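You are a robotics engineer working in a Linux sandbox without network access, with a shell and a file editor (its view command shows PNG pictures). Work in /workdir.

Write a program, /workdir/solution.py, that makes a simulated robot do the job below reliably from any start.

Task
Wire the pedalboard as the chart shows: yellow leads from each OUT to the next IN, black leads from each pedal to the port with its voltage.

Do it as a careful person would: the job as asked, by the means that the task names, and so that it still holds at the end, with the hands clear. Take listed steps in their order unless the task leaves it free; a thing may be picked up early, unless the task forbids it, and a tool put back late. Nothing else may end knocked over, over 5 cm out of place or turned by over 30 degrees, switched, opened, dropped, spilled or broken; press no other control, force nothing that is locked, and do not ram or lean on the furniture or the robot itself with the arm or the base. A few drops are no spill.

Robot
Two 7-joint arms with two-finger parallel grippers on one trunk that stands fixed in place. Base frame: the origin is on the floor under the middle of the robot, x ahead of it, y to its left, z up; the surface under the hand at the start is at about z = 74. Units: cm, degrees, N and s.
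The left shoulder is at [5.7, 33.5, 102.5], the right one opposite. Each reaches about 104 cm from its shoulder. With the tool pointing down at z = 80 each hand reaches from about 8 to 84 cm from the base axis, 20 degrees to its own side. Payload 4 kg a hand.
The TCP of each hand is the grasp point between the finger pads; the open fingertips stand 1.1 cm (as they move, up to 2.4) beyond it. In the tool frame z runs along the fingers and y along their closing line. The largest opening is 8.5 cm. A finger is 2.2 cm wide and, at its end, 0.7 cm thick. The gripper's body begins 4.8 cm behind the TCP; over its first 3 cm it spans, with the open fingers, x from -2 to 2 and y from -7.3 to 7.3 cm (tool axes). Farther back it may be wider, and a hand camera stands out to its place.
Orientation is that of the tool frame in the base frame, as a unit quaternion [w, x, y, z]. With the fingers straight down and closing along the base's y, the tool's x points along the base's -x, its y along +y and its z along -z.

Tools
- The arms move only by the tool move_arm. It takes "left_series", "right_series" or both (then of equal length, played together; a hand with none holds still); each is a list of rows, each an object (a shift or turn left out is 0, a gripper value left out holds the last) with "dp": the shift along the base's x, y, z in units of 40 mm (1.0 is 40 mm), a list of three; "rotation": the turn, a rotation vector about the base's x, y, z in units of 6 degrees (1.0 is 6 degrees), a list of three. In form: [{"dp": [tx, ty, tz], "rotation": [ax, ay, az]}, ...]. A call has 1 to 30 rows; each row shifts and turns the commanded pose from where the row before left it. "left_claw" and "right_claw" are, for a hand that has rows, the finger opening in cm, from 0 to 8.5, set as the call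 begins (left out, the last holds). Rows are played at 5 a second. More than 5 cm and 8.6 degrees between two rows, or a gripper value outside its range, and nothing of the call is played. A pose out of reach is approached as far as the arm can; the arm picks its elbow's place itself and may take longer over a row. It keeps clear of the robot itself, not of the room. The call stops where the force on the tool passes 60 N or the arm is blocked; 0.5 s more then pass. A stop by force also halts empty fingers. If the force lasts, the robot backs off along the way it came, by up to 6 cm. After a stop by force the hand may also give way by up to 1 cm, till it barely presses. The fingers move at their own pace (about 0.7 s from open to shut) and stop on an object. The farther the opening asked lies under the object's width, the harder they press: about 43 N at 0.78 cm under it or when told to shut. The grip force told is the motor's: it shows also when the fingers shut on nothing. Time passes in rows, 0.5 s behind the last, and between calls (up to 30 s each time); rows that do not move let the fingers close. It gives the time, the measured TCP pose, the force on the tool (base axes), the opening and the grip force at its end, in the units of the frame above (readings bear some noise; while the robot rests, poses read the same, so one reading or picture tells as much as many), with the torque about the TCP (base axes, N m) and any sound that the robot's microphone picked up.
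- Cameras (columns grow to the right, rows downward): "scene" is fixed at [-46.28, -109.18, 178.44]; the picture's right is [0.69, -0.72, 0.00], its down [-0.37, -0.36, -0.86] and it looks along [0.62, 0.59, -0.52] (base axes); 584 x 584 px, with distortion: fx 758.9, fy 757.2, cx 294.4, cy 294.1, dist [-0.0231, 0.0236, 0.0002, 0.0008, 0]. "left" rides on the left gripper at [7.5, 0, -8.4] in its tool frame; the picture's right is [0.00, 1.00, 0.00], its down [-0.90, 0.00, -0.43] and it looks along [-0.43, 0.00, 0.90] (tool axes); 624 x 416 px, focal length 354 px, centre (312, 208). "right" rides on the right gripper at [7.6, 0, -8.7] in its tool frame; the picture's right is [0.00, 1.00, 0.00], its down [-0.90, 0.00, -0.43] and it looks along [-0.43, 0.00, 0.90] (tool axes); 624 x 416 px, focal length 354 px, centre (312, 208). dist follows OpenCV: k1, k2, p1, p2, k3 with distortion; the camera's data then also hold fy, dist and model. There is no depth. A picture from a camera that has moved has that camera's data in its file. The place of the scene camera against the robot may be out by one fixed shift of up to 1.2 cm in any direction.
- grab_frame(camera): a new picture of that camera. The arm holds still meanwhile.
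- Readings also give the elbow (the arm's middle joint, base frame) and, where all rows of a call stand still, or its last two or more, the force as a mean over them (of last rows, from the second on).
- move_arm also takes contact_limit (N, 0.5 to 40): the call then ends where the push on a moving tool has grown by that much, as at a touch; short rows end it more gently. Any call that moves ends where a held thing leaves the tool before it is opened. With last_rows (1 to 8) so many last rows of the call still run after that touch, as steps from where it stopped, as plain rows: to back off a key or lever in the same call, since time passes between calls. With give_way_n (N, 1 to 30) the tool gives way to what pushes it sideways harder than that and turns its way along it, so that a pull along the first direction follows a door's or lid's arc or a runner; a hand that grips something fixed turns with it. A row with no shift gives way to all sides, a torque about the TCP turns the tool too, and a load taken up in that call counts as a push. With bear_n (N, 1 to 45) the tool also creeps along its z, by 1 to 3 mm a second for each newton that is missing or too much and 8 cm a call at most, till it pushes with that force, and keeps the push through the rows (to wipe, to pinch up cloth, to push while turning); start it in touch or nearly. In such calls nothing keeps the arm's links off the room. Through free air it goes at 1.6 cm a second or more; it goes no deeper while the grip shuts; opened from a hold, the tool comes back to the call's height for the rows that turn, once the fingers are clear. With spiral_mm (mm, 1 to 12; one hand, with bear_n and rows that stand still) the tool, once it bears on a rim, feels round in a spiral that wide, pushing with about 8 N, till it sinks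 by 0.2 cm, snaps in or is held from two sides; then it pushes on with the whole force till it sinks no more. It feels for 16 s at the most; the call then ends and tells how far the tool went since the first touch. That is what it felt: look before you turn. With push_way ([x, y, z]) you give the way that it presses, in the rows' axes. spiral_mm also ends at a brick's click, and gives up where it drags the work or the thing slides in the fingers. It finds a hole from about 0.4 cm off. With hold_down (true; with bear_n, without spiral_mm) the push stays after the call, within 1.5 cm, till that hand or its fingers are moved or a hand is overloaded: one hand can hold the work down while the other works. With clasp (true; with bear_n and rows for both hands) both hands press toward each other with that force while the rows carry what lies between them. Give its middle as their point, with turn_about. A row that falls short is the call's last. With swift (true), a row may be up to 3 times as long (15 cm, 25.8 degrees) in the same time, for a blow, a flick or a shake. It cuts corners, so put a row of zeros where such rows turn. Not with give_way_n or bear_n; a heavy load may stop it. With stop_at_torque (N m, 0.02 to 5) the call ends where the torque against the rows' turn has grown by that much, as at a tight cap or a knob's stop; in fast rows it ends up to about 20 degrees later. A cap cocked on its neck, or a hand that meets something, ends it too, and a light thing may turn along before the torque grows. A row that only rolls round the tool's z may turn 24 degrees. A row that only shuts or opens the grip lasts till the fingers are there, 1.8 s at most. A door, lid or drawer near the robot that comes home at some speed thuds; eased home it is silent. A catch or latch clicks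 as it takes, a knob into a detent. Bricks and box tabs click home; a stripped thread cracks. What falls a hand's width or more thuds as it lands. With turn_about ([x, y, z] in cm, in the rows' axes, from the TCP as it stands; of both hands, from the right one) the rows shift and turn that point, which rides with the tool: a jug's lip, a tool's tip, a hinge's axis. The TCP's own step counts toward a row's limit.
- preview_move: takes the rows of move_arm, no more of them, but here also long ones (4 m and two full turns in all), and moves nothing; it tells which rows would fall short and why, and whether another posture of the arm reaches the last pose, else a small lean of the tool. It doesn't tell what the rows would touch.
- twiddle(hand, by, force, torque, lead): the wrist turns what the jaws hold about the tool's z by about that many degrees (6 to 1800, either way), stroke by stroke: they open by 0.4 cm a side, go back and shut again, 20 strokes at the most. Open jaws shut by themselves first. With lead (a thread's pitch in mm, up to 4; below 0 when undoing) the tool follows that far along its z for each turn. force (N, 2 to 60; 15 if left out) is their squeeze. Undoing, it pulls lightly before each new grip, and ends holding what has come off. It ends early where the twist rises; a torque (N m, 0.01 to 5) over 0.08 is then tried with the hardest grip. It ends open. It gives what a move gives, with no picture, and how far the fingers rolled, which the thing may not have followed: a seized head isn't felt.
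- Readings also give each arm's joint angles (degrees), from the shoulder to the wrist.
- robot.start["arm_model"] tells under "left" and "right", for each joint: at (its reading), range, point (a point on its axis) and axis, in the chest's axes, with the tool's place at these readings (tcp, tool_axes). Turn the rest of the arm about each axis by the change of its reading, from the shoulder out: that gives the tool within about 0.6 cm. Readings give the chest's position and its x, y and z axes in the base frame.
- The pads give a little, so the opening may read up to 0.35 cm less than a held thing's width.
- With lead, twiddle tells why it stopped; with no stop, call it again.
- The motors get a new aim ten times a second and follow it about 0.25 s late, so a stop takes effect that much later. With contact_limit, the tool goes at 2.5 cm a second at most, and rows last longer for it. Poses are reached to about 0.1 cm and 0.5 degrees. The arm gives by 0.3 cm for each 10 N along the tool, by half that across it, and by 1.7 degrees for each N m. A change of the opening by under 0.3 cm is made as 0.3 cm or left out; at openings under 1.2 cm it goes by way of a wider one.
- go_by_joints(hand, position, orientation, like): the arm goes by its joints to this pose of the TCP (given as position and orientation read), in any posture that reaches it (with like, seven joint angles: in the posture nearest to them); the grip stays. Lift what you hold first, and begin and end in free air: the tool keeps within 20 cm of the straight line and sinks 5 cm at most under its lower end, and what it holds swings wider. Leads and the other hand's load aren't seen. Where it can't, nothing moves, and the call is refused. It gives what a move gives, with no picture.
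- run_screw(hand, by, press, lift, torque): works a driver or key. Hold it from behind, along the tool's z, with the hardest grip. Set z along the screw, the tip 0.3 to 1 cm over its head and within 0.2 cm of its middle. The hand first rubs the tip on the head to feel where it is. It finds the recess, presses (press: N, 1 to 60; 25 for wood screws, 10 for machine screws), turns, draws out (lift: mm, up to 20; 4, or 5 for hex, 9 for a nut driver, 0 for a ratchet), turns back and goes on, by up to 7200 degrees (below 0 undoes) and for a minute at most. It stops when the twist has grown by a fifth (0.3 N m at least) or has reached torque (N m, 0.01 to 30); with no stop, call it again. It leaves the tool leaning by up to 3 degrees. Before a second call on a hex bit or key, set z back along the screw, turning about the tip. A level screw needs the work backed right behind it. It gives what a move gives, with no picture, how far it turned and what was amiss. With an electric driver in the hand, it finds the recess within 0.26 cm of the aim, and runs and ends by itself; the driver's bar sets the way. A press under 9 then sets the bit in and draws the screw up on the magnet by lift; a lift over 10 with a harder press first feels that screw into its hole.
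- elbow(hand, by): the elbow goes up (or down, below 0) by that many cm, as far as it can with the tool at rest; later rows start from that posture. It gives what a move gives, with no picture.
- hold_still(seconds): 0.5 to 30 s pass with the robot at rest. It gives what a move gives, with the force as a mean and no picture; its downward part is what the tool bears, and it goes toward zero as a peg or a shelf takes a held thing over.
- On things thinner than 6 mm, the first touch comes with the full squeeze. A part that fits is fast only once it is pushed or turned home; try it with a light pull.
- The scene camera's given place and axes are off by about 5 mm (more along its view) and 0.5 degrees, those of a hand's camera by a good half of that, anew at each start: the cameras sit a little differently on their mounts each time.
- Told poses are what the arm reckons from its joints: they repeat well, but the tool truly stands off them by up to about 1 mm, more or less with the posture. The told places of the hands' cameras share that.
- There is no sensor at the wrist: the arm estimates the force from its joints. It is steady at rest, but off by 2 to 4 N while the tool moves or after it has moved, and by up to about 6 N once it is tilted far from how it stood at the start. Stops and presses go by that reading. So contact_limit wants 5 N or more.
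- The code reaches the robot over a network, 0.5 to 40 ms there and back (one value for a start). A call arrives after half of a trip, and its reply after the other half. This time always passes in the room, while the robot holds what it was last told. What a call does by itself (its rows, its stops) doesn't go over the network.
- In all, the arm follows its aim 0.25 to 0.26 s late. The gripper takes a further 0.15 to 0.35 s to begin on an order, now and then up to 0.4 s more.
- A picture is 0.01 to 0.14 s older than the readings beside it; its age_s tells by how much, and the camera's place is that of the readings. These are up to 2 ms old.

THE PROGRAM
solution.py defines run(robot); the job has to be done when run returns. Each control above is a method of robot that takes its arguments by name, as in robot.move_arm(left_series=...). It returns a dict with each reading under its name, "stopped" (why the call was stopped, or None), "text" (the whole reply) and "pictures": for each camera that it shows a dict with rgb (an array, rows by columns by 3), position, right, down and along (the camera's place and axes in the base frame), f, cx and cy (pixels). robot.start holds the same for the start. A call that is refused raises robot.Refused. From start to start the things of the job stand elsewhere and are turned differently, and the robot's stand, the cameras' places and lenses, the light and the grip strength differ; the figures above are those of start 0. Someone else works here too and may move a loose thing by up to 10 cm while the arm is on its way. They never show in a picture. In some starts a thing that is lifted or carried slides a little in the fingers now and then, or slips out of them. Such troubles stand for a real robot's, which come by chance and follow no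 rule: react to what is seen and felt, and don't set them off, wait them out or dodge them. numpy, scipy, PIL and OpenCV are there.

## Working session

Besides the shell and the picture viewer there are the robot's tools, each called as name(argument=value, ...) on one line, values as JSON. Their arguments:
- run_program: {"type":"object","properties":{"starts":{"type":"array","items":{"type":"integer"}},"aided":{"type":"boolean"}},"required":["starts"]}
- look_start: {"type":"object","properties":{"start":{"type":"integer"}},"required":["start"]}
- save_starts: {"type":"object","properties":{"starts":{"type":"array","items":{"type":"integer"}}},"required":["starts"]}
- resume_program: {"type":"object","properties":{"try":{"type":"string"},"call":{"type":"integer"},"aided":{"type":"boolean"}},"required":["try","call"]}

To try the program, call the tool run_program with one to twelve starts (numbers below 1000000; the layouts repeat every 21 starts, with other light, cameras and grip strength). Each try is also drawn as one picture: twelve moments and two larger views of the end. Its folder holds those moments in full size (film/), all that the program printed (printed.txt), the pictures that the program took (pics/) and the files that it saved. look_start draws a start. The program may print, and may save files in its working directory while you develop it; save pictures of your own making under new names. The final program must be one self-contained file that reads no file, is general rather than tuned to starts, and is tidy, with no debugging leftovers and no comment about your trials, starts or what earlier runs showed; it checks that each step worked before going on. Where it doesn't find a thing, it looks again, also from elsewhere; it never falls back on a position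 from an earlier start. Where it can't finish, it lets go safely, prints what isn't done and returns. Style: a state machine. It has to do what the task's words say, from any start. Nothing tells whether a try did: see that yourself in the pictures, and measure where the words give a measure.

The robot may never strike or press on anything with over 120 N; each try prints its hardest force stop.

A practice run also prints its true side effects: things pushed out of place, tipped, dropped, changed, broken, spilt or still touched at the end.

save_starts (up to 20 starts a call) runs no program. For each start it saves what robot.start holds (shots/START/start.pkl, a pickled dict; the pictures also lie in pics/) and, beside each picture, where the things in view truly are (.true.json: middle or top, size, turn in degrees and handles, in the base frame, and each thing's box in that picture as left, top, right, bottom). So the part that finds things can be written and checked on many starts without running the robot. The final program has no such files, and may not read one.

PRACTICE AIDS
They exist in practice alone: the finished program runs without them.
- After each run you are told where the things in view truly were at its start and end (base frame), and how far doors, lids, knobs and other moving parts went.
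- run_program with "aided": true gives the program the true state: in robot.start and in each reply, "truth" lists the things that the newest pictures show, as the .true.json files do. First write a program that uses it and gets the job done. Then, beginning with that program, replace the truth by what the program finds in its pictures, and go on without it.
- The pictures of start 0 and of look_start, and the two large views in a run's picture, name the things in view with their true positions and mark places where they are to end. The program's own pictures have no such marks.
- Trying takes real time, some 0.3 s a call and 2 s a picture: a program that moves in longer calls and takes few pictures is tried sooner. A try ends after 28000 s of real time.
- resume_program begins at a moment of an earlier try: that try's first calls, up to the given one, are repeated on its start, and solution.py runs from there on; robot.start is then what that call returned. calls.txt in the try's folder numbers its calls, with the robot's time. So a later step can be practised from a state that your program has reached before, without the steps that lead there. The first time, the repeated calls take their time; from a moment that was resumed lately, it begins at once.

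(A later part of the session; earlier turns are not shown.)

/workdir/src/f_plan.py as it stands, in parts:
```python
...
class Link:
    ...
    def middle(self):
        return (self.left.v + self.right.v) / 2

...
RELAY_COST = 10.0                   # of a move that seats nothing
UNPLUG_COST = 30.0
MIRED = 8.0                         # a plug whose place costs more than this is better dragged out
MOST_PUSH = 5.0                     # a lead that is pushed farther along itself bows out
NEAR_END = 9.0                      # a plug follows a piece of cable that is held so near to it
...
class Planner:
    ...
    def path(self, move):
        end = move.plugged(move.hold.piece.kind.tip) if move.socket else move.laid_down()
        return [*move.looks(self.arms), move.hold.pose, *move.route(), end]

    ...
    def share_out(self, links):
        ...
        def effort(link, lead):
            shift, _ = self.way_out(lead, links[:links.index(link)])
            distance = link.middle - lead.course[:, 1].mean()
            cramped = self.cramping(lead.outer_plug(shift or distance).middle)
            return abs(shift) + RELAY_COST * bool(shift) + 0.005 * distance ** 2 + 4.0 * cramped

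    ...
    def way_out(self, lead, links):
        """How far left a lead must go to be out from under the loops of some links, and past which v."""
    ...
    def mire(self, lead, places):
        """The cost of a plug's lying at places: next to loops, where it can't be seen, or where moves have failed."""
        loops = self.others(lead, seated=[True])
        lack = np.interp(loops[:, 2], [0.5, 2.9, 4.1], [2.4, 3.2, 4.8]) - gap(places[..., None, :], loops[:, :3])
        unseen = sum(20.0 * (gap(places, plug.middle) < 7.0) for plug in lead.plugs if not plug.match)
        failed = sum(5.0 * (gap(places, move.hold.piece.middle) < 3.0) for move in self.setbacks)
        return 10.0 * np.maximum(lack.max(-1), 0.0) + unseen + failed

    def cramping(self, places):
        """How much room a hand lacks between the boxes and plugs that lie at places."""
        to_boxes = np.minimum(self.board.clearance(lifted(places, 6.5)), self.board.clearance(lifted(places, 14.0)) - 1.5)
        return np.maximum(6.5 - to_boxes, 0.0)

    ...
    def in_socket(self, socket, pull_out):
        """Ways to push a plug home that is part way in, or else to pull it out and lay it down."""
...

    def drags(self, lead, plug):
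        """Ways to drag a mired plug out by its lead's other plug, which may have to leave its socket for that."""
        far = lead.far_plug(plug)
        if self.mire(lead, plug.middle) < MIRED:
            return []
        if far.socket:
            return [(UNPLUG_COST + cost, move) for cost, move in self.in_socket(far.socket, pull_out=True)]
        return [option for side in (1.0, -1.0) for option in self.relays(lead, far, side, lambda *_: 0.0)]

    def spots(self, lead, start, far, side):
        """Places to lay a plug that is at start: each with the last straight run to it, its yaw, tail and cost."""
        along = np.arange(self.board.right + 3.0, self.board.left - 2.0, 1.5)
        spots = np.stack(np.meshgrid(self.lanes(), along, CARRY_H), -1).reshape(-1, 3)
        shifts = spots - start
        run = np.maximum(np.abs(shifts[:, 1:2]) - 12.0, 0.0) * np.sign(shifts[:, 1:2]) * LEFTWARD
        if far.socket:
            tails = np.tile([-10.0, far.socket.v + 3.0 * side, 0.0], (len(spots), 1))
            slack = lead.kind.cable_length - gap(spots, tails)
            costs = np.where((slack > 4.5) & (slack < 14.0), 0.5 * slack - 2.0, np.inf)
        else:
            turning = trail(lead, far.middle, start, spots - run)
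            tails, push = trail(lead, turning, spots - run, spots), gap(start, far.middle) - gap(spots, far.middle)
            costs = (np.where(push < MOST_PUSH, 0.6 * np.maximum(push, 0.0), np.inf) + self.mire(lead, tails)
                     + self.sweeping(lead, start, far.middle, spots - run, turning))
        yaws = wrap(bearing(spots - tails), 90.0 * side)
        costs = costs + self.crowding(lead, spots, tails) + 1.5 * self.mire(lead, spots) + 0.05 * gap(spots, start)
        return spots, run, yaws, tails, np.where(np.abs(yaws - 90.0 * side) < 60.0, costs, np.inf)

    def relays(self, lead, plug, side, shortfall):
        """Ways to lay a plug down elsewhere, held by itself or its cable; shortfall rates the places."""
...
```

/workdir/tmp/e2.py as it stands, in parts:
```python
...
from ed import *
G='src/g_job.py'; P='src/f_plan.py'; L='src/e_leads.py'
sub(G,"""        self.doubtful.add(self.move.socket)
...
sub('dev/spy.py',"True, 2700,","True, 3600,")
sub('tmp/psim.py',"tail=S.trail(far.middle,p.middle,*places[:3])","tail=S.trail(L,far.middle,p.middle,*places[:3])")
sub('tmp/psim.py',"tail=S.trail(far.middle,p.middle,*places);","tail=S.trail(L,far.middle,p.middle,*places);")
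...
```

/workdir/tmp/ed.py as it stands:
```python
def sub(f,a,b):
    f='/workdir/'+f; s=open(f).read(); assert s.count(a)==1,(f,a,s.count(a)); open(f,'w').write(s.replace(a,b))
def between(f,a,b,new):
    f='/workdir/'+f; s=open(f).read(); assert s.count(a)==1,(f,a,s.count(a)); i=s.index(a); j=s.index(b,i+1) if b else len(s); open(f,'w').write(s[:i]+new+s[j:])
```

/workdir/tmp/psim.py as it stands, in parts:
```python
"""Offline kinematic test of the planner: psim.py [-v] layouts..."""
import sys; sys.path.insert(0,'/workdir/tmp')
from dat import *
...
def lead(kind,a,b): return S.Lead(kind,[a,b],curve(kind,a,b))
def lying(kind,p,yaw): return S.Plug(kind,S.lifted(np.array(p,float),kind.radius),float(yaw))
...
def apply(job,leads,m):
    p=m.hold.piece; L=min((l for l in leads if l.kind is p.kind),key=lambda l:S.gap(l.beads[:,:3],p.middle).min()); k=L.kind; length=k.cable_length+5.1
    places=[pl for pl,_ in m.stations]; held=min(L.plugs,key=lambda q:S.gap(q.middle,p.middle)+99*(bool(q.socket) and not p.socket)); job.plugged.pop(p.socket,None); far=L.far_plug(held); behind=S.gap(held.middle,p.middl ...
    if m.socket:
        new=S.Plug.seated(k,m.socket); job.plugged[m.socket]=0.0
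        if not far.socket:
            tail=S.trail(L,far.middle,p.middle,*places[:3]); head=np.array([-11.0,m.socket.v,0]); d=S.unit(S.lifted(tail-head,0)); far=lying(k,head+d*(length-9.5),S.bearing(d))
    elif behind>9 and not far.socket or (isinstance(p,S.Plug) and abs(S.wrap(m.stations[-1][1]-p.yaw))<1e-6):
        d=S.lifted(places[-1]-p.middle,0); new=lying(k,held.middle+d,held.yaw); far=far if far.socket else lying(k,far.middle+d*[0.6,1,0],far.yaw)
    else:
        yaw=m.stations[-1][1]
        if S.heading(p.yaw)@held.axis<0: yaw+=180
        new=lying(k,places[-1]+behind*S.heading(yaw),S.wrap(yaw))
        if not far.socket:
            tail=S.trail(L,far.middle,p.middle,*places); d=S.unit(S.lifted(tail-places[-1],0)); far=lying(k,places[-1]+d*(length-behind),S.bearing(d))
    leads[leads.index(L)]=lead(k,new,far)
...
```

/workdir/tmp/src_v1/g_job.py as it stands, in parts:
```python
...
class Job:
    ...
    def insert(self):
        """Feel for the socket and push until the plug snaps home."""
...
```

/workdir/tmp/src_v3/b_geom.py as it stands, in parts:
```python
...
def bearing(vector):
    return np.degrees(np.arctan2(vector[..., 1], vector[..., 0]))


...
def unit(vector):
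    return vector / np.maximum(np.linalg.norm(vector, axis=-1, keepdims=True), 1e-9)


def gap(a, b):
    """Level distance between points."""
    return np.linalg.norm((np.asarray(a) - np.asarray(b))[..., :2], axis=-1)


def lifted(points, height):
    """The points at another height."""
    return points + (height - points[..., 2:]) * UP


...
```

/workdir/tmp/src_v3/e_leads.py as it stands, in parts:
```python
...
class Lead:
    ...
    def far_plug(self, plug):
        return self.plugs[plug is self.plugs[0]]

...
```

```bash
cd /workdir; cat > tmp/e1.py <<'E'
import sys; sys.path.insert(0,'/workdir/tmp')
from ed import *
f='src/f_plan.py'
between(f,"    def drags(self, lead, plug):","    def spots(self",'''    def drags(self, lead, plug):
        """Ways to drag a plug that is hard to get at by its lead's other plug, which may have to leave its socket."""
        def shortfall(spots, _, tails):
            neck = tails + NEAR_END * unit(lifted(spots - tails, 0.0))
            return np.where(gap(tails, plug.middle) > 2.5, DRAG_COST + 4.0 * self.cramping(neck), np.inf)

        far = lead.far_plug(plug)
        if far.socket:
            return [(UNPLUG_COST + cost, move) for cost, move in self.in_socket(far.socket, pull_out=True)]
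        return self.relays(lead, far, math.copysign(1.0, far.middle[1] - plug.middle[1]), shortfall)

''')
sub(f,"UNPLUG_COST = 30.0\n","DRAG_COST, UNPLUG_COST = 10.0, 40.0\n")
sub(f,"""        return 10.0 * np.maximum(lack.max(-1), 0.0) + unseen + failed""","""        inside = ((loops[:, 2] > 1.5) & (loops[:, 0] < places[..., :1]) & (np.abs(loops[:, 1] - places[..., 1:2]) < 0.5)).any(-1)
        return 10.0 * (np.maximum(lack.max(-1), 0.0) + inside) + unseen + failed""")
sub(f,"""at places: next to loops, where""","""at places: in or by loops, where""")
sub(f,"""            shift, _ = self.way_out(lead, links[:links.index(link)])
            distance""","""            order = links.index(link)
            shift, _ = self.way_out(lead, links[:order])
            distance""")
sub(f,"0.005 * distance ** 2 + 4.0 * cramped","0.005 * distance ** 2 + (6.0 - order) * cramped")
sub('tmp/psim.py',"head=np.array([-11.0,m.socket.v,0]); d=S.unit(S.lifted(tail-head,0)); far=lying(k,head+d*(length-9.5),S.bearing(d))","head=np.array([-15.0,m.socket.v,0]); tail=tail.copy(); tail[0]=0.7*tail[0]-0.3*16; d=S.unit(S.lifted(tail-head,0)); far=lying(k,head+d*(length-8.5),S.bearing(d))")
E
python3 tmp/e1.py; python3 dev/build.py dev/spy.py; time (for g in "0 1 2 3 4 5" "6 7 8 9 10" "11 12 13 14 15" "16 17 18 19 20"; do python3 tmp/psim.py -v $g > tmp/ps_${g%% *}.txt & done; wait); cat tmp/ps_{0,6,11,16}.txt
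```

```text
0 21 open 0 cable 2 r B(-7,-40)t-34>(-14,-55) | r B(-5,-36)t-24>(-9,-53) | r B(-3,-51)>(-8,-58) | r Y(-4,12)R>(-16,-55) | l Y(-8,9)t28>greIN | l Y(-11,14)t12>bluOUT | l Y(-18,7)t12>bluIN | l Y(-16,42)t12>redOUT | r B(-10,-17)>(-12,13) | l B(-12,13)t12>red9V | l B(-13,-4)t12>gre9V | r B(-5,-16)R>(-15,-1) | l B(-15,-1)t12>blu12V | l B(-13,-15)t20>gre12V | r B(-8,-58)>(-14,-59) | r Bc(-5,-31)t-34T>(-10,-29) | r B(-9,-20)t12>gre18V | r Yc(-15,-34)>(-8,-39) | r B(-13,-29)t12>gre18V | r Y(-8,-26)t20>greOUT | r Y(-13,-42)t20>broIN
1 18 open 0 cable 0 r B(-16,-49)>(-16,-52) | r B(-16,-41)>(-14,-56) | r Y(-4,-3)R>(-8,-58) | r Y(-9,6)t12>greIN | l Y(-4,40)>(-9,52) | l Y(-13,14)t12>bluOUT | l Y(-6,18)t12>bluIN | l Y(-12,42)t12>redOUT | l B(-14,-3)>(-16,26) | l B(-16,26)t12>red9V | r B(-14,-4)t12>gre9V | r B(-6,-15)t20>blu12V | r B(-15,-16)t12>gre12V | r B(-11,-19)t12>gre18V | r B(-14,-29)t12>gre18V | r Y(-6,-24)R>(-9,-23) | r Y(-9,-23)t20>greOUT | r Y(-11,-42)t20>broIN
2 17 open 0 cable 0 r B(-13,-49)>(-16,-58) | r B(-2,-42)T>(-8,-55) | r Y(-3,-2)R>(-12,-55) | l Y(-6,9)>(-10,1) | r Y(-10,1)t12>greIN | l Y(-11,14)t12>bluOUT | l Y(-15,6)t12>bluIN | l Y(-17,42)t12>redOUT | l B(-16,-6)t6>red9V | l B(-14,-4)t12>gre9V | r Y(-12,-55)>(-12,-59) | r B(-7,-17)t20>blu12V | r B(-13,-16)t12>gre12V | r B(-7,-21)t6>gre18V | r B(-15,-29)t12>gre18V | r Y(-10,-26)t20>greOUT | r Y(-13,-42)t20>broIN
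3 14 open 0 cable 0 r B(-5,-46)>(-10,-55) | r Y(-4,-4)R>(-8,-58) | r Y(-12,3)t12>greIN | l Y(-13,14)t12>bluOUT | l Y(-17,9)t12>bluIN | l Y(-16,42)t12>redOUT | l B(-18,-5)t6>red9V | r B(-14,-4)t12>gre9V | r B(-14,-8)t20>blu12V | r B(-14,-16)t12>gre12V | r B(-9,-17)t12>gre18V | r B(-13,-29)t12>gre18V | r Y(-7,-24)t20>greOUT | r Y(-11,-42)t20>broIN
4 18 open 0 cable 0 r B(-5,-45)>(-8,-55) | r B(-12,-49)>(-14,-53) | r Y(-11,7)>(-10,-58) | l Y(-7,8)>(-10,5) | r Y(-10,5)t12>greIN | l Y(-10,14)t12>bluOUT | l Y(-17,6)t12>bluIN | l Y(-17,42)t12>redOUT | l B(-16,-4)>(-16,2) | l B(-16,2)t12>red9V | r B(-14,-4)t12>gre9V | r B(-9,-17)t20>blu12V | r B(-12,-15)t12>gre12V | r B(-4,-17)R>(-8,-16) | r B(-8,-16)t12>gre18V | r B(-14,-29)t12>gre18V | r Y(-11,-24)t20>greOUT | r Y(-13,-42)t20>broIN
5 18 open 0 cable 0 r B(-12,-44)>(-14,-56) | r B(-7,-48)>(-9,-55) | r Y(-6,7)>(-10,-58) | r Y(-11,12)t6>greIN | r Y(-10,14)t12>bluOUT | l Y(-17,36)t12>redOUT | l Y(-16,-2)t12>bluIN | r B(-19,-10)t28>red9V | r B(-14,-4)t12>gre9V | l B(-11,-19)t-44>(-14,-16) | r B(-14,-16)t12>blu12V | r B(-15,-16)t12>gre12V | r B(-5,-17)R>(-9,-14) | r B(-9,-14)t12>gre18V | r Y(-10,-24)R>(-16,-26) | r B(-12,-29)t12>gre18V | r Y(-16,-26)t20>greOUT | r Y(-12,-42)t20>broIN
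6 18 open 0 cable 3 l B(-7,-50)t-44T>(-14,-53) | l Yc(-3,33)>(-8,28) | l Yc(-5,14)t12>(-11,8) | l Yc(-9,1)t24>(-9,-46) | l Y(-11,3)t12>greIN | l Y(-13,14)t12>bluOUT | l Y(-16,9)t12>bluIN | l Y(-15,42)t12>redOUT | l B(-15,-2)t12>red9V | l B(-14,-4)t12>gre9V | l B(-18,-5)t12>blu12V | l B(-15,-16)t12>gre12V | l Y(-9,-50)t-44T>(-9,-55) | l B(-6,-16)t12>gre18V | l B(-14,-29)t12>gre18V | l Y(-10,-21)>(-12,-19) | l Y(-12,-19)t20>greOUT | l Y(-12,-42)t20>broIN
7 16 open 0 cable 1 r B(-15,-46)>(-14,-53) | r B(-9,-45)>(-10,-58) | r Y(-12,3)>(-16,-58) | r Y(-7,4)t6>greIN | l Yc(-10,9)>(-14,11) | l Y(-15,16)t12>bluOUT | l Y(-9,17)t12>bluIN | l Y(-8,41)t12>redOUT | l B(-18,1)t12>red9V | r B(-15,-4)t12>gre9V | r B(-11,-16)t20>blu12V | r B(-14,-16)t12>gre12V | r B(-9,-20)t12>gre18V | r B(-13,-29)t12>gre18V | r Y(-16,-24)t20>greOUT | r Y(-15,-42)t20>broIN
8 16 open 0 cable 0 r B(-8,-42)>(-14,-58) | r B(-3,-49)>(-8,-53) | r B(-3,-40)t12T>(-16,-52) | r Y(-3,12)R>(-10,-58) | r Y(-7,4)t12>greIN | l Y(-11,14)t12>bluOUT | l Y(-15,5)t12>bluIN | l Y(-15,42)t12>redOUT | r B(-10,-16)t28>red9V | r B(-13,-4)t12>gre9V | r B(-6,-15)t12>blu12V | r B(-15,-16)t12>gre12V | r B(-12,-20)t12>gre18V | r B(-14,-29)t12>gre18V | r Y(-8,-24)t20>greOUT | r Y(-13,-42)t20>broIN
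9 18 open 0 cable 2 r B(-6,-45)>(-8,-53) | r Y(-8,4)t-12>(-16,-58) | r Y(-12,4)t6>greIN | l Y(-13,14)t12>bluOUT | l Y(-15,9)t12>bluIN | l Y(-16,42)t12>redOUT | l B(-17,0)t12>red9V | l B(-14,-4)t12>gre9V | r B(-7,-16)>(-15,5) | l B(-15,5)t12>blu12V | l B(-12,-15)t12>gre12V | r B(-11,-52)>(-14,-58) | r Bc(-6,-29)t24>(-9,-26) | r B(-8,-17)t12>gre18V | r Yc(-15,-35)>(-8,-37) | r B(-13,-29)t12>gre18V | r Y(-8,-26)t20>greOUT | r Y(-13,-42)t20>broIN
10 18 open 0 cable 0 r B(-20,-44)>(-16,-56) | r B(-6,-49)>(-9,-55) | r Y(-13,3)>(-8,-58) | r Y(-9,5)t6>greIN | l Y(-3,37)>(-14,53) | l Y(-11,14)t12>bluOUT | l Y(-6,20)t12>bluIN | l Y(-14,42)t12>redOUT | r B(-9,-15)>(-12,11) | l B(-12,11)t12>red9V | l B(-13,-4)t12>gre9V | r B(-12,-19)t28>blu12V | r B(-14,-16)t12>gre12V | r B(-4,-17)R>(-16,-4) | r B(-16,-4)t12>gre18V | r B(-12,-29)t12>gre18V | r Y(-8,-24)t20>greOUT | r Y(-11,-42)t20>broIN
11 20 open 0 cable 1 r B(-5,-32)R>(-14,-56) | r B(0,-47)>(-9,-55) | r Y(-4,1)R>(-16,-55) | l Y(-13,8)t20>greIN | l Y(-6,43)>(-9,53) | l Y(-13,14)t12>bluOUT | l Y(-6,20)t12>bluIN | l Y(-12,42)t12>redOUT | l B(-18,-7)t12>red9V | l B(-14,-4)t12>gre9V | r Yc(-14,-26)>(-15,-22) | r B(-11,-19)>(-14,-5) | l B(-14,-5)t12>blu12V | r Y(-16,-51)>(-16,-56) | l B(-13,-16)t12>gre12V | r B(-6,-17)>(-9,-14) | r B(-9,-14)t12>gre18V | r B(-12,-29)t12>gre18V | r Y(-15,-23)t20>greOUT | r Y(-15,-42)t20>broIN
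12 18 open 0 cable 0 r B(-11,-45)>(-14,-53) | r B(-6,-43)>(-8,-53) | r Y(-3,11)R>(-10,-55) | r Y(-9,3)t12>greIN | l Y(-10,14)t12>bluOUT | l Y(-18,6)t12>bluIN | l Y(-18,42)t12>redOUT | l B(-16,-6)>(-16,1) | l B(-16,1)t12>red9V | r B(-15,-4)t12>gre9V | r Y(-10,-55)t-12>(-10,-59) | r B(-9,-16)t20>blu12V | r B(-13,-16)t12>gre12V | r B(-5,-16)R>(-12,-14) | r B(-12,-14)t12>gre18V | r B(-14,-29)t12>gre18V | r Y(-9,-26)t20>greOUT | r Y(-12,-42)t20>broIN
13 17 open 0 cable 3 r B(-9,-37)R>(-10,-55) | l Yc(-2,34)>(-7,30) | l Yc(-5,20)>(-11,14) | r Y(-5,-2)t24>(-14,-58) | r Y(-9,7)t12>greIN | l Y(-12,14)t12>bluOUT | l Y(-16,6)t12>bluIN | l Y(-16,42)t12>redOUT | l B(-16,-4)t6>red9V | r B(-16,-4)t12>gre9V | r B(-13,-14)t20>blu12V | r B(-12,-15)t12>gre12V | r B(-7,-17)t12>gre18V | r Yc(-13,-35)>(-8,-38) | r B(-12,-29)t12>gre18V | r Y(-8,-28)t20>greOUT | r Y(-12,-42)t20>broIN
14 19 open 0 cable 2 r Bc(-9,-38)>(-14,-49) | r B(-9,-50)>(-10,-53) | r Y(-13,3)>(-14,-58) | l Y(-7,5)t28>greIN | l Y(-15,46)>(-9,53) | l Y(-10,14)t12>bluOUT | l Y(-5,20)t12>bluIN | l Y(-12,42)t12>redOUT | l B(-16,-1)t12>red9V | l B(-14,-4)t12>gre9V | r B(-7,-16)t28>blu12V | r B(-13,-16)t12>gre12V | r B(-10,-53)>(-16,-58) | r Bc(-7,-28)>(-9,-25) | r B(-8,-19)t12>gre18V | r Y(-13,-24)R>(-9,-23) | r B(-15,-29)t12>gre18V | r Y(-9,-23)t20>greOUT | r Y(-14,-42)t20>broIN
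15 18 open 0 cable 1 r B(-7,-35)t-12>(-15,-53) | r B(-11,-41)R>(-9,-56) | r Y(-6,3)>(-12,-58) | r Y(-11,7)t12>greIN | l Y(-4,46)>(-9,52) | r Y(-14,14)t12>bluOUT | l Yc(-5,33)>(-11,32) | l Y(-7,17)t12>bluIN | l Y(-14,42)t12>redOUT | r B(-14,-14)t20>red9V | r B(-14,-4)t12>gre9V | r B(-7,-16)t12>blu12V | r B(-15,-16)t12>gre12V | r B(-12,-19)t12>gre18V | r Y(-10,-24)R>(-16,-25) | r B(-12,-29)t12>gre18V | r Y(-16,-25)t20>greOUT | r Y(-13,-42)t20>broIN
16 21 open 0 cable 1 r B(-10,-42)>(-14,-53) | r B(-4,-46)t-12>(-10,-58) | r Y(-4,0)R>(-16,-55) | r Y(-13,3)t12>greIN | l Y(-3,48)>(-9,52) | l Y(-13,14)t12>bluOUT | l Yc(-5,33)>(-11,32) | l Y(-7,17)t12>bluIN | l Y(-14,42)t12>redOUT | r Y(-14,-21)R>(-16,-19) | r B(-12,-16)>(-14,8) | l B(-14,8)t12>red9V | r B(-14,-4)t12>gre9V | r B(-8,-20)t20>blu12V | r B(-13,-16)t12>gre12V | r Y(-16,-52)>(-10,-56) | r B(-5,-17)R>(-9,-16) | r B(-9,-16)t12>gre18V | r B(-11,-29)t12>gre18V | r Y(-16,-23)t20>greOUT | r Y(-13,-42)t20>broIN
17 17 open 0 cable 0 r B(-11,-46)>(-14,-53) | r B(-3,-41)T>(-9,-55) | r Y(-3,7)R>(-12,-58) | r Y(-10,4)t12>greIN | l Y(-11,14)t12>bluOUT | l Y(-18,4)t12>bluIN | l Y(-16,42)t12>redOUT | l B(-13,1)t6>red9V | r B(-15,-4)t12>gre9V | r B(-12,-16)t20>blu12V | r B(-15,-16)t12>gre12V | r B(-5,-17)R>(-8,-16) | r B(-8,-16)t12>gre18V | r Y(-10,-24)R>(-16,-25) | r B(-11,-29)t12>gre18V | r Y(-16,-25)t20>greOUT | r Y(-13,-42)t20>broIN
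18 20 open 0 cable 3 r B(-11,-40)>(-12,-53) | r B(-7,-50)>(-8,-55) | l Yc(-6,37)>(-13,32) | l Yc(-4,16)t-44T>(-9,-22) | r Y(-9,-31)>(-9,-58) | r Y(-6,8)t6>greIN | l Yc(-14,6)>(-8,7) | l Y(-8,15)t12>bluOUT | l Y(-13,13)t12>bluIN | l Y(-7,41)t12>redOUT | l B(-17,1)t12>red9V | r B(-15,-4)t12>gre9V | r B(-12,-16)t20>blu12V | r B(-14,-16)t12>gre12V | r B(-5,-17)R>(-9,-14) | r B(-9,-14)t12>gre18V | r Y(-10,-24)R>(-16,-25) | r B(-11,-29)t12>gre18V | r Y(-16,-25)t20>greOUT | r Y(-12,-42)t20>broIN
19 17 open 0 cable 0 r B(-11,-47)>(-14,-55) | r B(-3,-45)T>(-9,-53) | r Y(-15,3)t12>(-8,-58) | r Y(-10,5)t12>greIN | l Y(-12,46)>(-9,53) | r Y(-11,14)t12>bluOUT | l Y(-6,20)t12>bluIN | l Y(-12,42)t12>redOUT | r B(-16,-10)t20>red9V | r B(-14,-4)t12>gre9V | r B(-10,-17)t12>blu12V | r B(-14,-16)t12>gre12V | r B(-4,-16)R>(-16,-2) | r B(-16,-2)t12>gre18V | r B(-12,-29)t12>gre18V | r Y(-9,-24)t20>greOUT | r Y(-11,-42)t20>broIN
20 19 open 0 cable 2 r B(-10,-44)>(-14,-55) | r B(-0,-49)>(-9,-53) | r Y(-5,4)R>(-8,-58) | r Y(-13,7)t12>greIN | l Y(-13,14)t12>bluOUT | l Y(-17,8)t12>bluIN | l Y(-17,42)t12>redOUT | l B(-15,-5)>(-15,2) | l B(-15,2)t12>red9V | r B(-14,-4)t12>gre9V | r B(-9,-17)t20>blu12V | r B(-14,-16)t12>gre12V | r B(-9,-53)R>(-16,-58) | r Yc(-7,-39)>(-9,-35) | r Bc(-6,-26)t24>(-14,-23) | r B(-14,-19)t12>gre18V | r B(-15,-29)t12>gre18V | r Y(-9,-20)t20>greOUT | r Y(-12,-42)t20>broIN
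real	0m51.282s
user	1m36.592s
sys	0m1.975s
```

run_program(starts=[24,26,28,29,32,34,35,38,39,42,48,51], aided=true)

```text
start 24: the program ran to its end; ended at 698 s after 388 calls; force stops 0; side effects: none; picture: runs/019_start24/film.png
truly, at the start (base frame, cm): patch lead middle [54.3, 18.0, 74.4]; patch plug middle [54.7, 35.3, 74.7], turned -1.0 degrees; patch plug middle [54.0, 0.6, 74.7], turned -1.0 degrees; patch lead middle [58.4, 11.6, 74.4]; patch plug middle [58.2, 29.0, 74.7], turned 0.0 degrees; patch plug middle [58.5, -5.7, 74.7], turned 0.0 degrees; patch lead middle [65.2, 4.9, 74.4]; patch plug middle [63.6, 22.2, 74.7], turned 5.0 degrees; patch plug middle [66.8, -12.4, 74.7], turned 5.0 degrees; power lead middle [54.0, -31.2, 74.3]; power plug middle [53.3, -12.6, 74.6], turned 2.0 degrees; power plug middle [54.6, -49.7, 74.6], turned 2.0 degrees; power lead middle [57.3, -33.6, 74.3]; power plug middle [57.0, -15.1, 74.6], turned 1.0 degrees; power plug middle [57.6, -52.2, 74.6], turned 1.0 degrees; power lead middle [63.6, -35.0, 74.3]
truly, at the end (base frame, cm): patch lead middle [60.2, 13.1, 76.6]; patch plug middle [70.2, 15.3, 78.1], turned -90.0 degrees; patch plug middle [69.7, 9.5, 78.1], turned 90.0 degrees; patch lead middle [62.4, -7.3, 77.0]; patch plug middle [70.2, 3.3, 78.1], turned -89.0 degrees; patch plug middle [70.2, -18.1, 78.1], turned 90.0 degrees; patch lead middle [60.4, -27.6, 77.0]; patch plug middle [70.2, -24.3, 78.1], turned -90.0 degrees; patch plug middle [70.2, -31.6, 78.1], turned 90.0 degrees; power lead middle [60.8, 7.8, 77.0]; power plug middle [69.2, 18.4, 78.0], turned -90.0 degrees; power plug middle [69.2, -3.6, 78.0], turned 90.0 degrees; power lead middle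 [60.0, -1.9, 76.7]; power plug middle [69.2, 6.4, 78.0], turned -90.0 degrees; power plug middle [69.2, -11.2, 78.1], turned 90.0 degrees; power lead middle [59.6, -13.9, 76.5]
moves 17 setbacks 1 plugged 12 open 0 sim 698 wall 1268

start 26: the program ran to its end; ended at 1075 s after 577 calls; force stops 0; side effects: none; picture: runs/019_start26/film.png
truly, at the start (base frame, cm): patch lead middle [54.7, 6.9, 74.4]; patch plug middle [54.2, 24.2, 74.7], turned 2.0 degrees; patch plug middle [55.3, -10.5, 74.7], turned 2.0 degrees; patch lead middle [66.0, 14.7, 74.7]; patch plug middle [69.8, 31.5, 74.7], turned 173.0 degrees; patch plug middle [59.5, -1.4, 74.7], turned 151.0 degrees; patch lead middle [62.7, 10.6, 74.7]; patch plug middle [62.4, 28.0, 74.7], turned 180.0 degrees; patch plug middle [65.2, -6.5, 74.7], turned -170.0 degrees; power lead middle [53.8, -41.4, 74.3]; power plug middle [52.3, -22.8, 74.6], turned 5.0 degrees; power plug middle [55.3, -59.9, 74.6], turned 5.0 degrees; power lead middle [59.3, -37.4, 74.3]; power plug middle [59.9, -18.9, 74.6], turned -2.0 degrees; power plug middle [58.6, -56.0, 74.6], turned -2.0 degrees; power lead middle [65.0, -42.0, 74.3]
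truly, at the end (base frame, cm): patch lead middle [60.4, 7.7, 76.7]; patch plug middle [70.2, 10.3, 78.1], turned -90.0 degrees; patch plug middle [70.2, 4.5, 78.1], turned 90.0 degrees; patch lead middle [62.4, -12.2, 77.2]; patch plug middle [70.2, -1.7, 78.1], turned -89.0 degrees; patch plug middle [70.2, -23.1, 78.1], turned 90.0 degrees; patch lead middle [60.4, -32.6, 77.1]; patch plug middle [70.2, -29.3, 78.1], turned -90.0 degrees; patch plug middle [70.2, -36.6, 78.1], turned 90.0 degrees; power lead middle [60.8, 2.8, 77.1]; power plug middle [69.2, 13.4, 78.1], turned -90.0 degrees; power plug middle [69.2, -8.6, 78.1], turned 90.0 degrees; power lead middle [59.9, -7.1, 77.0]; power plug middle [69.2, -16.2, 78.0], turned -89.0 degrees; power plug middle [69.2, 1.4, 78.0], turned 88.0 degrees; power lead middle [59.6, -18.9, 76.6]
moves 28 setbacks 2 plugged 12 open 0 sim 1075 wall 1893

start 28: the program ran to its end; ended at 899 s after 482 calls; force stops 0; side effects: none; picture: runs/019_start28/film.png
truly, at the start (base frame, cm): patch lead middle [66.4, 24.6, 74.5]; patch plug middle [68.7, 41.8, 74.7], turned -6.0 degrees; patch plug middle [61.1, 8.3, 74.7], turned -26.0 degrees; patch lead middle [58.6, 11.6, 74.4]; patch plug middle [58.5, 29.0, 74.7], turned 0.0 degrees; patch plug middle [58.8, -5.7, 74.7], turned 1.0 degrees; patch lead middle [65.2, 12.8, 74.5]; patch plug middle [68.6, 29.7, 74.7], turned -15.0 degrees; patch plug middle [64.0, -4.5, 74.7], turned -1.0 degrees; power lead middle [52.5, -24.9, 74.3]; power plug middle [53.0, -6.3, 74.6], turned -2.0 degrees; power plug middle [52.0, -43.5, 74.6], turned -2.0 degrees; power lead middle [58.0, -35.2, 74.3]; power plug middle [59.8, -16.7, 74.6], turned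 -6.0 degrees; power plug middle [56.1, -53.7, 74.6], turned -6.0 degrees; power lead middle [62.2, -33.6, 74.3]
truly, at the end (base frame, cm): patch lead middle [60.4, 13.1, 76.7]; patch plug middle [70.2, 15.3, 78.1], turned -90.0 degrees; patch plug middle [70.2, 9.5, 78.1], turned 90.0 degrees; patch lead middle [60.3, -28.5, 77.6]; patch plug middle [70.2, -24.3, 78.1], turned 90.0 degrees; patch plug middle [70.2, -31.6, 78.1], turned -89.0 degrees; patch lead middle [62.5, -7.2, 77.0]; patch plug middle [70.2, 3.3, 78.1], turned -90.0 degrees; patch plug middle [70.2, -18.1, 78.1], turned 90.0 degrees; power lead middle [60.8, 7.7, 77.0]; power plug middle [69.2, 18.4, 78.1], turned -90.0 degrees; power plug middle [69.2, -3.6, 78.1], turned 90.0 degrees; power lead middle [60.0, -2.1, 76.6]; power plug middle [69.2, 6.4, 78.0], turned -90.0 degrees; power plug middle [69.2, -11.2, 78.0], turned 90.0 degrees; power lead middle [59.6, -14.3, 76.3]
moves 23 setbacks 2 plugged 12 open 0 sim 899 wall 1636

start 29: the program ran to its end; ended at 972 s after 514 calls; force stops 0; side effects: none; picture: runs/019_start29/film.png
truly, at the start (base frame, cm): patch lead middle [55.9, 8.5, 74.4]; patch plug middle [56.0, 25.9, 74.7], turned 0.0 degrees; patch plug middle [55.9, -8.8, 74.7], turned 0.0 degrees; patch lead middle [69.8, 15.3, 74.4]; patch plug middle [73.7, 32.2, 74.7], turned -14.0 degrees; patch plug middle [67.3, -1.9, 74.7], turned -5.0 degrees; patch lead middle [63.5, 8.1, 74.4]; patch plug middle [63.4, 25.5, 74.7], turned 0.0 degrees; patch plug middle [63.6, -9.2, 74.7], turned 0.0 degrees; power lead middle [64.5, -43.6, 74.3]; power plug middle [60.9, -25.3, 74.6], turned 11.0 degrees; power plug middle [68.1, -61.8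, 74.6], turned 11.0 degrees; power lead middle [67.1, -33.6, 74.3]; power plug middle [66.6, -15.0, 74.6], turned 1.0 degrees; power plug middle [67.5, -52.1, 74.6], turned 0.0 degrees; power lead middle [60.8, -35.6, 74.3]
truly, at the end (base frame, cm): patch lead middle [60.4, 8.0, 76.7]; patch plug middle [70.2, 10.3, 78.1], turned -90.0 degrees; patch plug middle [70.2, 4.5, 78.1], turned 90.0 degrees; patch lead middle [60.4, -32.5, 77.0]; patch plug middle [70.2, -29.3, 78.1], turned -90.0 degrees; patch plug middle [70.2, -36.6, 78.1], turned 91.0 degrees; patch lead middle [62.5, -12.3, 77.0]; patch plug middle [70.2, -1.7, 78.1], turned -90.0 degrees; patch plug middle [70.2, -23.1, 78.1], turned 90.0 degrees; power lead middle [60.0, -6.9, 76.8]; power plug middle [69.2, 1.4, 78.1], turned -90.0 degrees; power plug middle [69.2, -16.2, 78.1], turned 90.0 degrees; power lead middle [59.6, -20.0, 76.6]; power plug middle [69.2, -12.4, 78.1], turned 91.0 degrees; power plug middle [69.2, -26.2, 78.0], turned -92.0 degrees; power lead middle [60.8, 2.7, 77.0]
moves 23 setbacks 2 plugged 12 open 0 sim 972 wall 1755

start 32: the program ran to its end; ended at 1181 s after 644 calls; force stops 0; side effects: none; picture: runs/019_start32/film.png
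truly, at the start (base frame, cm): patch lead middle [67.2, 19.5, 74.4]; patch plug middle [67.2, 36.9, 74.7], turned 1.0 degrees; patch plug middle [66.9, 2.1, 74.7], turned 0.0 degrees; patch lead middle [58.4, 26.5, 74.4]; patch plug middle [58.9, 43.8, 74.7], turned -2.0 degrees; patch plug middle [58.0, 9.2, 74.7], turned -2.0 degrees; patch lead middle [65.1, 29.1, 74.4]; patch plug middle [64.5, 46.4, 74.7], turned 2.0 degrees; patch plug middle [65.9, 11.7, 74.7], turned 4.0 degrees; power lead middle [54.5, -22.7, 74.3]; power plug middle [53.1, -4.2, 74.6], turned 4.0 degrees; power plug middle [55.9, -41.2, 74.6], turned 4.0 degrees; power lead middle [63.3, -11.5, 74.3]; power plug middle [61.4, 7.0, 74.6], turned 7.0 degrees; power plug middle [65.5, -29.9, 74.6], turned 8.0 degrees; power lead middle [67.7, -26.2, 74.3]
truly, at the end (base frame, cm): patch lead middle [60.4, -17.5, 77.1]; patch plug middle [70.2, -14.3, 78.1], turned -90.0 degrees; patch plug middle [70.2, -21.6, 78.1], turned 90.0 degrees; patch lead middle [62.5, 2.7, 77.0]; patch plug middle [70.2, 13.3, 78.1], turned -89.0 degrees; patch plug middle [70.2, -8.1, 78.1], turned 89.0 degrees; patch lead middle [60.2, 22.2, 77.1]; patch plug middle [70.2, 25.3, 78.1], turned 90.0 degrees; patch plug middle [70.2, 19.5, 78.1], turned -90.0 degrees; power lead middle [60.0, 8.0, 76.9]; power plug middle [69.2, 16.4, 78.0], turned -90.0 degrees; power plug middle [69.2, -1.2, 78.1], turned 90.0 degrees; power lead middle [60.7, 17.8, 77.3]; power plug middle [69.2, 28.4, 78.1], turned -90.0 degrees; power plug middle [69.2, 6.4, 78.0], turned 91.0 degrees; power lead middle [59.6, -4.3, 76.5]
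moves 34 setbacks 13 plugged 12 open 0 sim 1181 wall 2054

start 34: the program ran to its end; ended at 1323 s after 740 calls; force stops 0; side effects: none; picture: runs/019_start34/film.png
truly, at the start (base frame, cm): patch lead middle [54.4, 14.4, 74.4]; patch plug middle [54.5, 31.8, 74.7], turned 0.0 degrees; patch plug middle [54.3, -2.9, 74.7], turned 0.0 degrees; patch lead middle [68.3, 16.9, 74.4]; patch plug middle [68.4, 34.3, 74.7], turned 0.0 degrees; patch plug middle [68.2, -0.4, 74.7], turned 0.0 degrees; patch lead middle [61.1, 15.6, 74.4]; patch plug middle [60.3, 32.9, 74.7], turned 2.0 degrees; patch plug middle [61.8, -1.8, 74.7], turned 2.0 degrees; power lead middle [54.2, -29.7, 74.3]; power plug middle [54.8, -11.2, 74.6], turned -2.0 degrees; power plug middle [53.6, -48.3, 74.6], turned -2.0 degrees; power lead middle [62.3, -40.0, 74.3]; power plug middle [58.1, -21.9, 74.6], turned 13.0 degrees; power plug middle [66.4, -58.1, 74.6], turned 13.0 degrees; power lead middle [63.2, -25.8, 74.3]
truly, at the end (base frame, cm): patch lead middle [54.0, 14.4, 74.4]; patch plug middle [54.5, 31.7, 74.7], turned 0.0 degrees; patch plug middle [53.0, -3.0, 74.7], turned -5.0 degrees; patch lead middle [63.9, -47.2, 74.5]; patch plug middle [64.5, -29.8, 74.7], turned -3.0 degrees; patch plug middle [64.8, -64.5, 74.7], turned 2.0 degrees; patch lead middle [62.4, -7.1, 77.8]; patch plug middle [70.2, 3.3, 78.1], turned -90.0 degrees; patch plug middle [70.2, -18.1, 78.1], turned 91.0 degrees; power lead middle [54.2, -29.7, 74.3]; power plug middle [54.8, -11.1, 74.6], turned -2.0 degrees; power plug middle [53.6, -48.3, 74.6], turned -2.0 degrees; power lead middle [62.3, -40.0, 74.3]; power plug middle [58.1, -21.9, 74.6], turned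 13.0 degrees; power plug middle [66.5, -58.1, 74.6], turned 12.0 degrees; power lead middle [61.4, -45.4, 74.4]
Not done: yellow lead between red OUT and blue IN.
Not done: black lead between red 9V and grey 9V.
Not done: black lead between blue 12V and grey 12V.
Not done: black lead between grey 18V and green 18V.
Not done: yellow lead between green OUT and brown IN.
moves 32 setbacks 23 plugged 2 open 5 sim 1323 wall 2179

start 35: the program ran to its end; ended at 761 s after 427 calls; force stops 0; side effects: none; picture: runs/019_start35/film.png
truly, at the start (base frame, cm): patch lead middle [60.6, 27.6, 74.4]; patch plug middle [55.5, 44.1, 74.7], turned 16.0 degrees; patch plug middle [66.8, 11.4, 74.7], turned 22.0 degrees; patch lead middle [59.0, 17.3, 74.4]; patch plug middle [61.2, 34.4, 74.7], turned -9.0 degrees; patch plug middle [58.0, -0.1, 74.7], turned -1.0 degrees; patch lead middle [64.9, 18.7, 74.4]; patch plug middle [65.8, 36.0, 74.7], turned -3.0 degrees; patch plug middle [64.0, 1.3, 74.7], turned -3.0 degrees; power lead middle [55.4, -22.4, 74.3]; power plug middle [54.9, -3.8, 74.6], turned 2.0 degrees; power plug middle [55.9, -41.0, 74.6], turned 2.0 degrees; power lead middle [64.9, -34.3, 74.3]; power plug middle [67.5, -15.9, 74.6], turned -8.0 degrees; power plug middle [62.2, -52.7, 74.6], turned -8.0 degrees; power lead middle [63.6, -26.4, 74.3]
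truly, at the end (base frame, cm): patch lead middle [60.4, 18.0, 76.8]; patch plug middle [70.2, 20.3, 78.1], turned -90.0 degrees; patch plug middle [70.2, 14.5, 78.1], turned 90.0 degrees; patch lead middle [60.4, -22.6, 77.0]; patch plug middle [70.2, -19.3, 78.1], turned -90.0 degrees; patch plug middle [70.2, -26.6, 78.1], turned 90.0 degrees; patch lead middle [62.5, -2.3, 77.1]; patch plug middle [70.2, 8.3, 78.1], turned -90.0 degrees; patch plug middle [70.2, -13.1, 78.1], turned 90.0 degrees; power lead middle [60.8, 12.8, 77.1]; power plug middle [69.2, 23.4, 78.1], turned -90.0 degrees; power plug middle [69.2, 1.4, 78.1], turned 90.0 degrees; power lead middle [59.7, -8.7, 76.4]; power plug middle [69.2, -2.4, 78.1], turned -90.0 degrees; power plug middle [69.2, -16.2, 78.1], turned 90.0 degrees; power lead middle [60.0, 3.0, 76.7]
moves 20 setbacks 0 plugged 12 open 0 sim 761 wall 1391

start 38: the program ran to its end; ended at 913 s after 494 calls; force stops 0; side effects: none; picture: runs/019_start38/film.png
truly, at the start (base frame, cm): patch lead middle [53.9, 12.9, 74.4]; patch plug middle [55.3, 30.2, 74.7], turned -4.0 degrees; patch plug middle [52.5, -4.4, 74.7], turned -4.0 degrees; patch lead middle [69.3, 16.3, 74.4]; patch plug middle [71.1, 33.5, 74.7], turned -6.0 degrees; patch plug middle [67.5, -1.0, 74.7], turned -6.0 degrees; patch lead middle [62.1, 12.8, 74.4]; patch plug middle [63.3, 30.1, 74.7], turned -4.0 degrees; patch plug middle [60.9, -4.5, 74.7], turned -4.0 degrees; power lead middle [55.0, -25.0, 74.3]; power plug middle [57.4, -6.5, 74.6], turned -7.0 degrees; power plug middle [52.6, -43.4, 74.6], turned -7.0 degrees; power lead middle [59.2, -34.4, 74.3]; power plug middle [59.0, -15.9, 74.6], turned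 1.0 degrees; power plug middle [59.4, -53.0, 74.6], turned 1.0 degrees; power lead middle [67.4, -29.3, 74.3]
truly, at the end (base frame, cm): patch lead middle [60.4, 13.1, 76.7]; patch plug middle [70.2, 15.3, 78.1], turned -90.0 degrees; patch plug middle [70.2, 9.5, 78.1], turned 90.0 degrees; patch lead middle [60.4, -27.5, 77.0]; patch plug middle [70.2, -24.3, 78.1], turned -90.0 degrees; patch plug middle [70.2, -31.6, 78.1], turned 90.0 degrees; patch lead middle [62.5, -7.3, 77.0]; patch plug middle [70.2, 3.3, 78.1], turned -90.0 degrees; patch plug middle [70.2, -18.1, 78.1], turned 90.0 degrees; power lead middle [60.0, -1.9, 76.7]; power plug middle [69.2, 6.4, 78.0], turned -90.0 degrees; power plug middle [69.2, -11.2, 78.0], turned 90.0 degrees; power lead middle [60.8, 7.8, 77.1]; power plug middle [69.2, 18.4, 78.1], turned -90.0 degrees; power plug middle [69.2, -3.6, 78.1], turned 89.0 degrees; power lead middle [59.6, -14.1, 76.3]
moves 21 setbacks 0 plugged 12 open 0 sim 913 wall 1617

start 39: the program ran to its end; ended at 900 s after 511 calls; force stops 0; side effects: none; picture: runs/019_start39/film.png
truly, at the start (base frame, cm): patch lead middle [66.4, 20.2, 74.7]; patch plug middle [63.3, 37.3, 74.7], turned -169.0 degrees; patch plug middle [69.2, 3.1, 74.7], turned -172.0 degrees; patch lead middle [64.3, 20.3, 74.6]; patch plug middle [69.0, 37.0, 74.7], turned -10.0 degrees; patch plug middle [57.1, 4.5, 74.7], turned -27.0 degrees; patch lead middle [61.0, 16.2, 74.4]; patch plug middle [58.2, 33.3, 74.7], turned 5.0 degrees; patch plug middle [64.5, -0.8, 74.7], turned 11.0 degrees; power lead middle [55.1, -24.9, 74.3]; power plug middle [54.1, -6.4, 74.6], turned 3.0 degrees; power plug middle [56.1, -43.5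, 74.6], turned 3.0 degrees; power lead middle [59.4, -29.1, 74.3]; power plug middle [58.7, -10.5, 74.6], turned 2.0 degrees; power plug middle [60.1, -47.6, 74.6], turned 2.0 degrees; power lead middle [65.2, -38.5, 74.3]
truly, at the end (base frame, cm): patch lead middle [60.4, 13.0, 76.8]; patch plug middle [70.2, 15.3, 78.1], turned -90.0 degrees; patch plug middle [70.2, 9.5, 78.1], turned 90.0 degrees; patch lead middle [62.6, -7.8, 77.2]; patch plug middle [70.2, 3.3, 78.1], turned 91.0 degrees; patch plug middle [70.2, -18.1, 78.1], turned -90.0 degrees; patch lead middle [60.3, -27.6, 77.0]; patch plug middle [70.2, -24.3, 78.1], turned -90.0 degrees; patch plug middle [70.2, -31.6, 78.1], turned 91.0 degrees; power lead middle [60.8, 7.6, 77.1]; power plug middle [69.2, 18.4, 78.0], turned -90.0 degrees; power plug middle [69.2, -3.6, 78.1], turned 90.0 degrees; power lead middle [60.1, -1.7, 76.8]; power plug middle [69.2, 6.4, 78.0], turned -90.0 degrees; power plug middle [69.2, -11.2, 78.1], turned 90.0 degrees; power lead middle [59.6, -14.1, 76.5]
moves 23 setbacks 1 plugged 12 open 0 sim 900 wall 1624

start 42: the program ran to its end; ended at 1089 s after 604 calls; force stops 0; side effects: none; picture: runs/019_start42/film.png
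truly, at the start (base frame, cm): patch lead middle [53.7, 21.0, 74.4]; patch plug middle [55.0, 38.3, 74.7], turned -4.0 degrees; patch plug middle [52.5, 3.7, 74.7], turned -4.0 degrees; patch lead middle [68.0, 26.3, 74.4]; patch plug middle [68.9, 43.6, 74.7], turned -3.0 degrees; patch plug middle [67.1, 8.9, 74.7], turned -3.0 degrees; patch lead middle [63.7, 23.3, 74.4]; patch plug middle [64.8, 40.6, 74.7], turned -4.0 degrees; patch plug middle [62.6, 6.0, 74.7], turned -4.0 degrees; power lead middle [67.6, -20.1, 74.3]; power plug middle [66.8, -1.7, 74.5], turned 0.0 degrees; power plug middle [65.9, -38.2, 74.6], turned -19.0 degrees; power lead middle [68.5, -35.3, 74.3]; power plug middle [68.8, -16.8, 74.6], turned 1.0 degrees; power plug middle [68.2, -53.9, 74.5], turned -1.0 degrees; power lead middle [62.8, -23.7, 74.3]
truly, at the end (base frame, cm): patch lead middle [60.4, 18.0, 76.6]; patch plug middle [70.2, 20.3, 78.1], turned -90.0 degrees; patch plug middle [70.2, 14.5, 78.1], turned 90.0 degrees; patch lead middle [60.3, -23.6, 77.6]; patch plug middle [70.2, -19.3, 78.1], turned 90.0 degrees; patch plug middle [70.2, -26.6, 78.1], turned -90.0 degrees; patch lead middle [62.5, -2.3, 77.0]; patch plug middle [70.2, 8.3, 78.1], turned -90.0 degrees; patch plug middle [70.2, -13.1, 78.1], turned 90.0 degrees; power lead middle [60.0, 3.0, 76.6]; power plug middle [69.2, 11.4, 78.1], turned -90.0 degrees; power plug middle [69.2, -6.2, 78.0], turned 90.0 degrees; power lead middle [59.8, -9.0, 76.2]; power plug middle [69.2, -2.4, 78.2], turned -91.0 degrees; power plug middle [69.2, -16.2, 78.1], turned 90.0 degrees; power lead middle [60.8, 12.7, 77.0]
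moves 27 setbacks 1 plugged 12 open 0 sim 1089 wall 1927

start 48: the program ran to its end; ended at 1594 s after 839 calls; force stops 0; side effects: none; picture: runs/019_start48/film.png
truly, at the start (base frame, cm): patch lead middle [26.6, 51.4, 74.4]; patch plug middle [14.7, 64.0, 74.7], turned 43.0 degrees; patch plug middle [38.5, 38.8, 74.7], turned 43.0 degrees; patch lead middle [33.6, 50.6, 74.4]; patch plug middle [21.5, 63.0, 74.7], turned 44.0 degrees; patch plug middle [45.8, 38.2, 74.7], turned 44.0 degrees; patch lead middle [37.0, 59.1, 74.4]; patch plug middle [24.4, 71.1, 74.7], turned 46.0 degrees; patch plug middle [49.5, 47.1, 74.7], turned 46.0 degrees; power lead middle [73.2, 17.9, 74.3]; power plug middle [60.3, 31.3, 74.6], turned 44.0 degrees; power plug middle [86.0, 4.5, 74.6], turned 44.0 degrees; power lead middle [57.9, 18.5, 74.3]; power plug middle [46.4, 33.1, 74.6], turned 39.0 degrees; power plug middle [69.9, 4.3, 74.6], turned 44.0 degrees; power lead middle [60.5, 16.6, 74.4]
truly, at the end (base frame, cm): patch lead middle [33.5, 52.0, 76.7]; patch plug middle [38.9, 60.5, 78.1], turned -45.0 degrees; patch plug middle [43.0, 56.4, 78.1], turned 135.0 degrees; patch lead middle [49.3, 39.0, 77.1]; patch plug middle [47.4, 52.0, 78.1], turned -45.0 degrees; patch plug middle [62.5, 36.9, 78.1], turned 134.0 degrees; patch lead middle [70.7, 14.0, 74.6]; patch plug middle [55.8, 22.9, 74.7], turned -121.0 degrees; patch plug middle [85.5, 4.9, 74.7], turned -122.0 degrees; power lead middle [37.6, 48.3, 77.1]; power plug middle [35.9, 61.9, 78.0], turned -44.0 degrees; power plug middle [51.5, 46.4, 78.1], turned 135.0 degrees; power lead middle [51.2, 33.6, 76.5]; power plug middle [54.2, 43.7, 78.1], turned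 -45.0 degrees; power plug middle [63.9, 34.0, 78.1], turned 133.0 degrees; power lead middle [71.5, 7.5, 74.6]
DEV TIME LIMIT
Not done: black lead between blue 12V and grey 12V.
Not done: yellow lead between green OUT and brown IN.
moves 46 setbacks 26 plugged 8 open 2 sim 1594 wall 2568

start 51: the program ran to its end; ended at 785 s after 440 calls; force stops 0; side effects: none; picture: runs/019_start51/film.png
truly, at the start (base frame, cm): patch lead middle [55.2, 28.3, 74.4]; patch plug middle [54.6, 45.6, 74.7], turned 2.0 degrees; patch plug middle [55.7, 11.0, 74.7], turned 2.0 degrees; patch lead middle [59.1, 22.9, 74.4]; patch plug middle [59.1, 40.3, 74.7], turned 0.0 degrees; patch plug middle [59.1, 5.5, 74.7], turned 0.0 degrees; patch lead middle [65.6, 22.3, 74.4]; patch plug middle [68.3, 39.4, 74.7], turned -9.0 degrees; patch plug middle [62.9, 5.2, 74.7], turned -9.0 degrees; power lead middle [64.0, -30.9, 74.4]; power plug middle [68.1, -12.8, 74.5], turned -11.0 degrees; power plug middle [60.3, -49.2, 74.5], turned -11.0 degrees; power lead middle [56.9, -15.4, 74.3]; power plug middle [53.8, 2.8, 74.6], turned 10.0 degrees; power plug middle [60.1, -33.8, 74.6], turned 10.0 degrees; power lead middle [64.4, -23.4, 74.3]
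truly, at the end (base frame, cm): patch lead middle [60.5, 23.1, 76.6]; patch plug middle [70.2, 25.3, 78.1], turned -90.0 degrees; patch plug middle [70.2, 19.5, 78.1], turned 90.0 degrees; patch lead middle [62.4, 2.7, 77.0]; patch plug middle [70.2, 13.3, 78.1], turned -90.0 degrees; patch plug middle [70.2, -8.1, 78.1], turned 89.0 degrees; patch lead middle [60.4, -17.6, 77.0]; patch plug middle [70.2, -14.3, 78.1], turned -90.0 degrees; patch plug middle [70.2, -21.6, 78.1], turned 90.0 degrees; power lead middle [59.7, -3.9, 76.3]; power plug middle [69.2, 2.6, 78.1], turned -90.0 degrees; power plug middle [69.2, -11.2, 78.0], turned 90.0 degrees; power lead middle [60.8, 17.5, 76.9]; power plug middle [69.2, 28.4, 78.1], turned -89.0 degrees; power plug middle [69.2, 6.4, 78.1], turned 90.0 degrees; power lead middle [60.0, 7.7, 76.6]
moves 21 setbacks 0 plugged 12 open 0 sim 785 wall 1450
```

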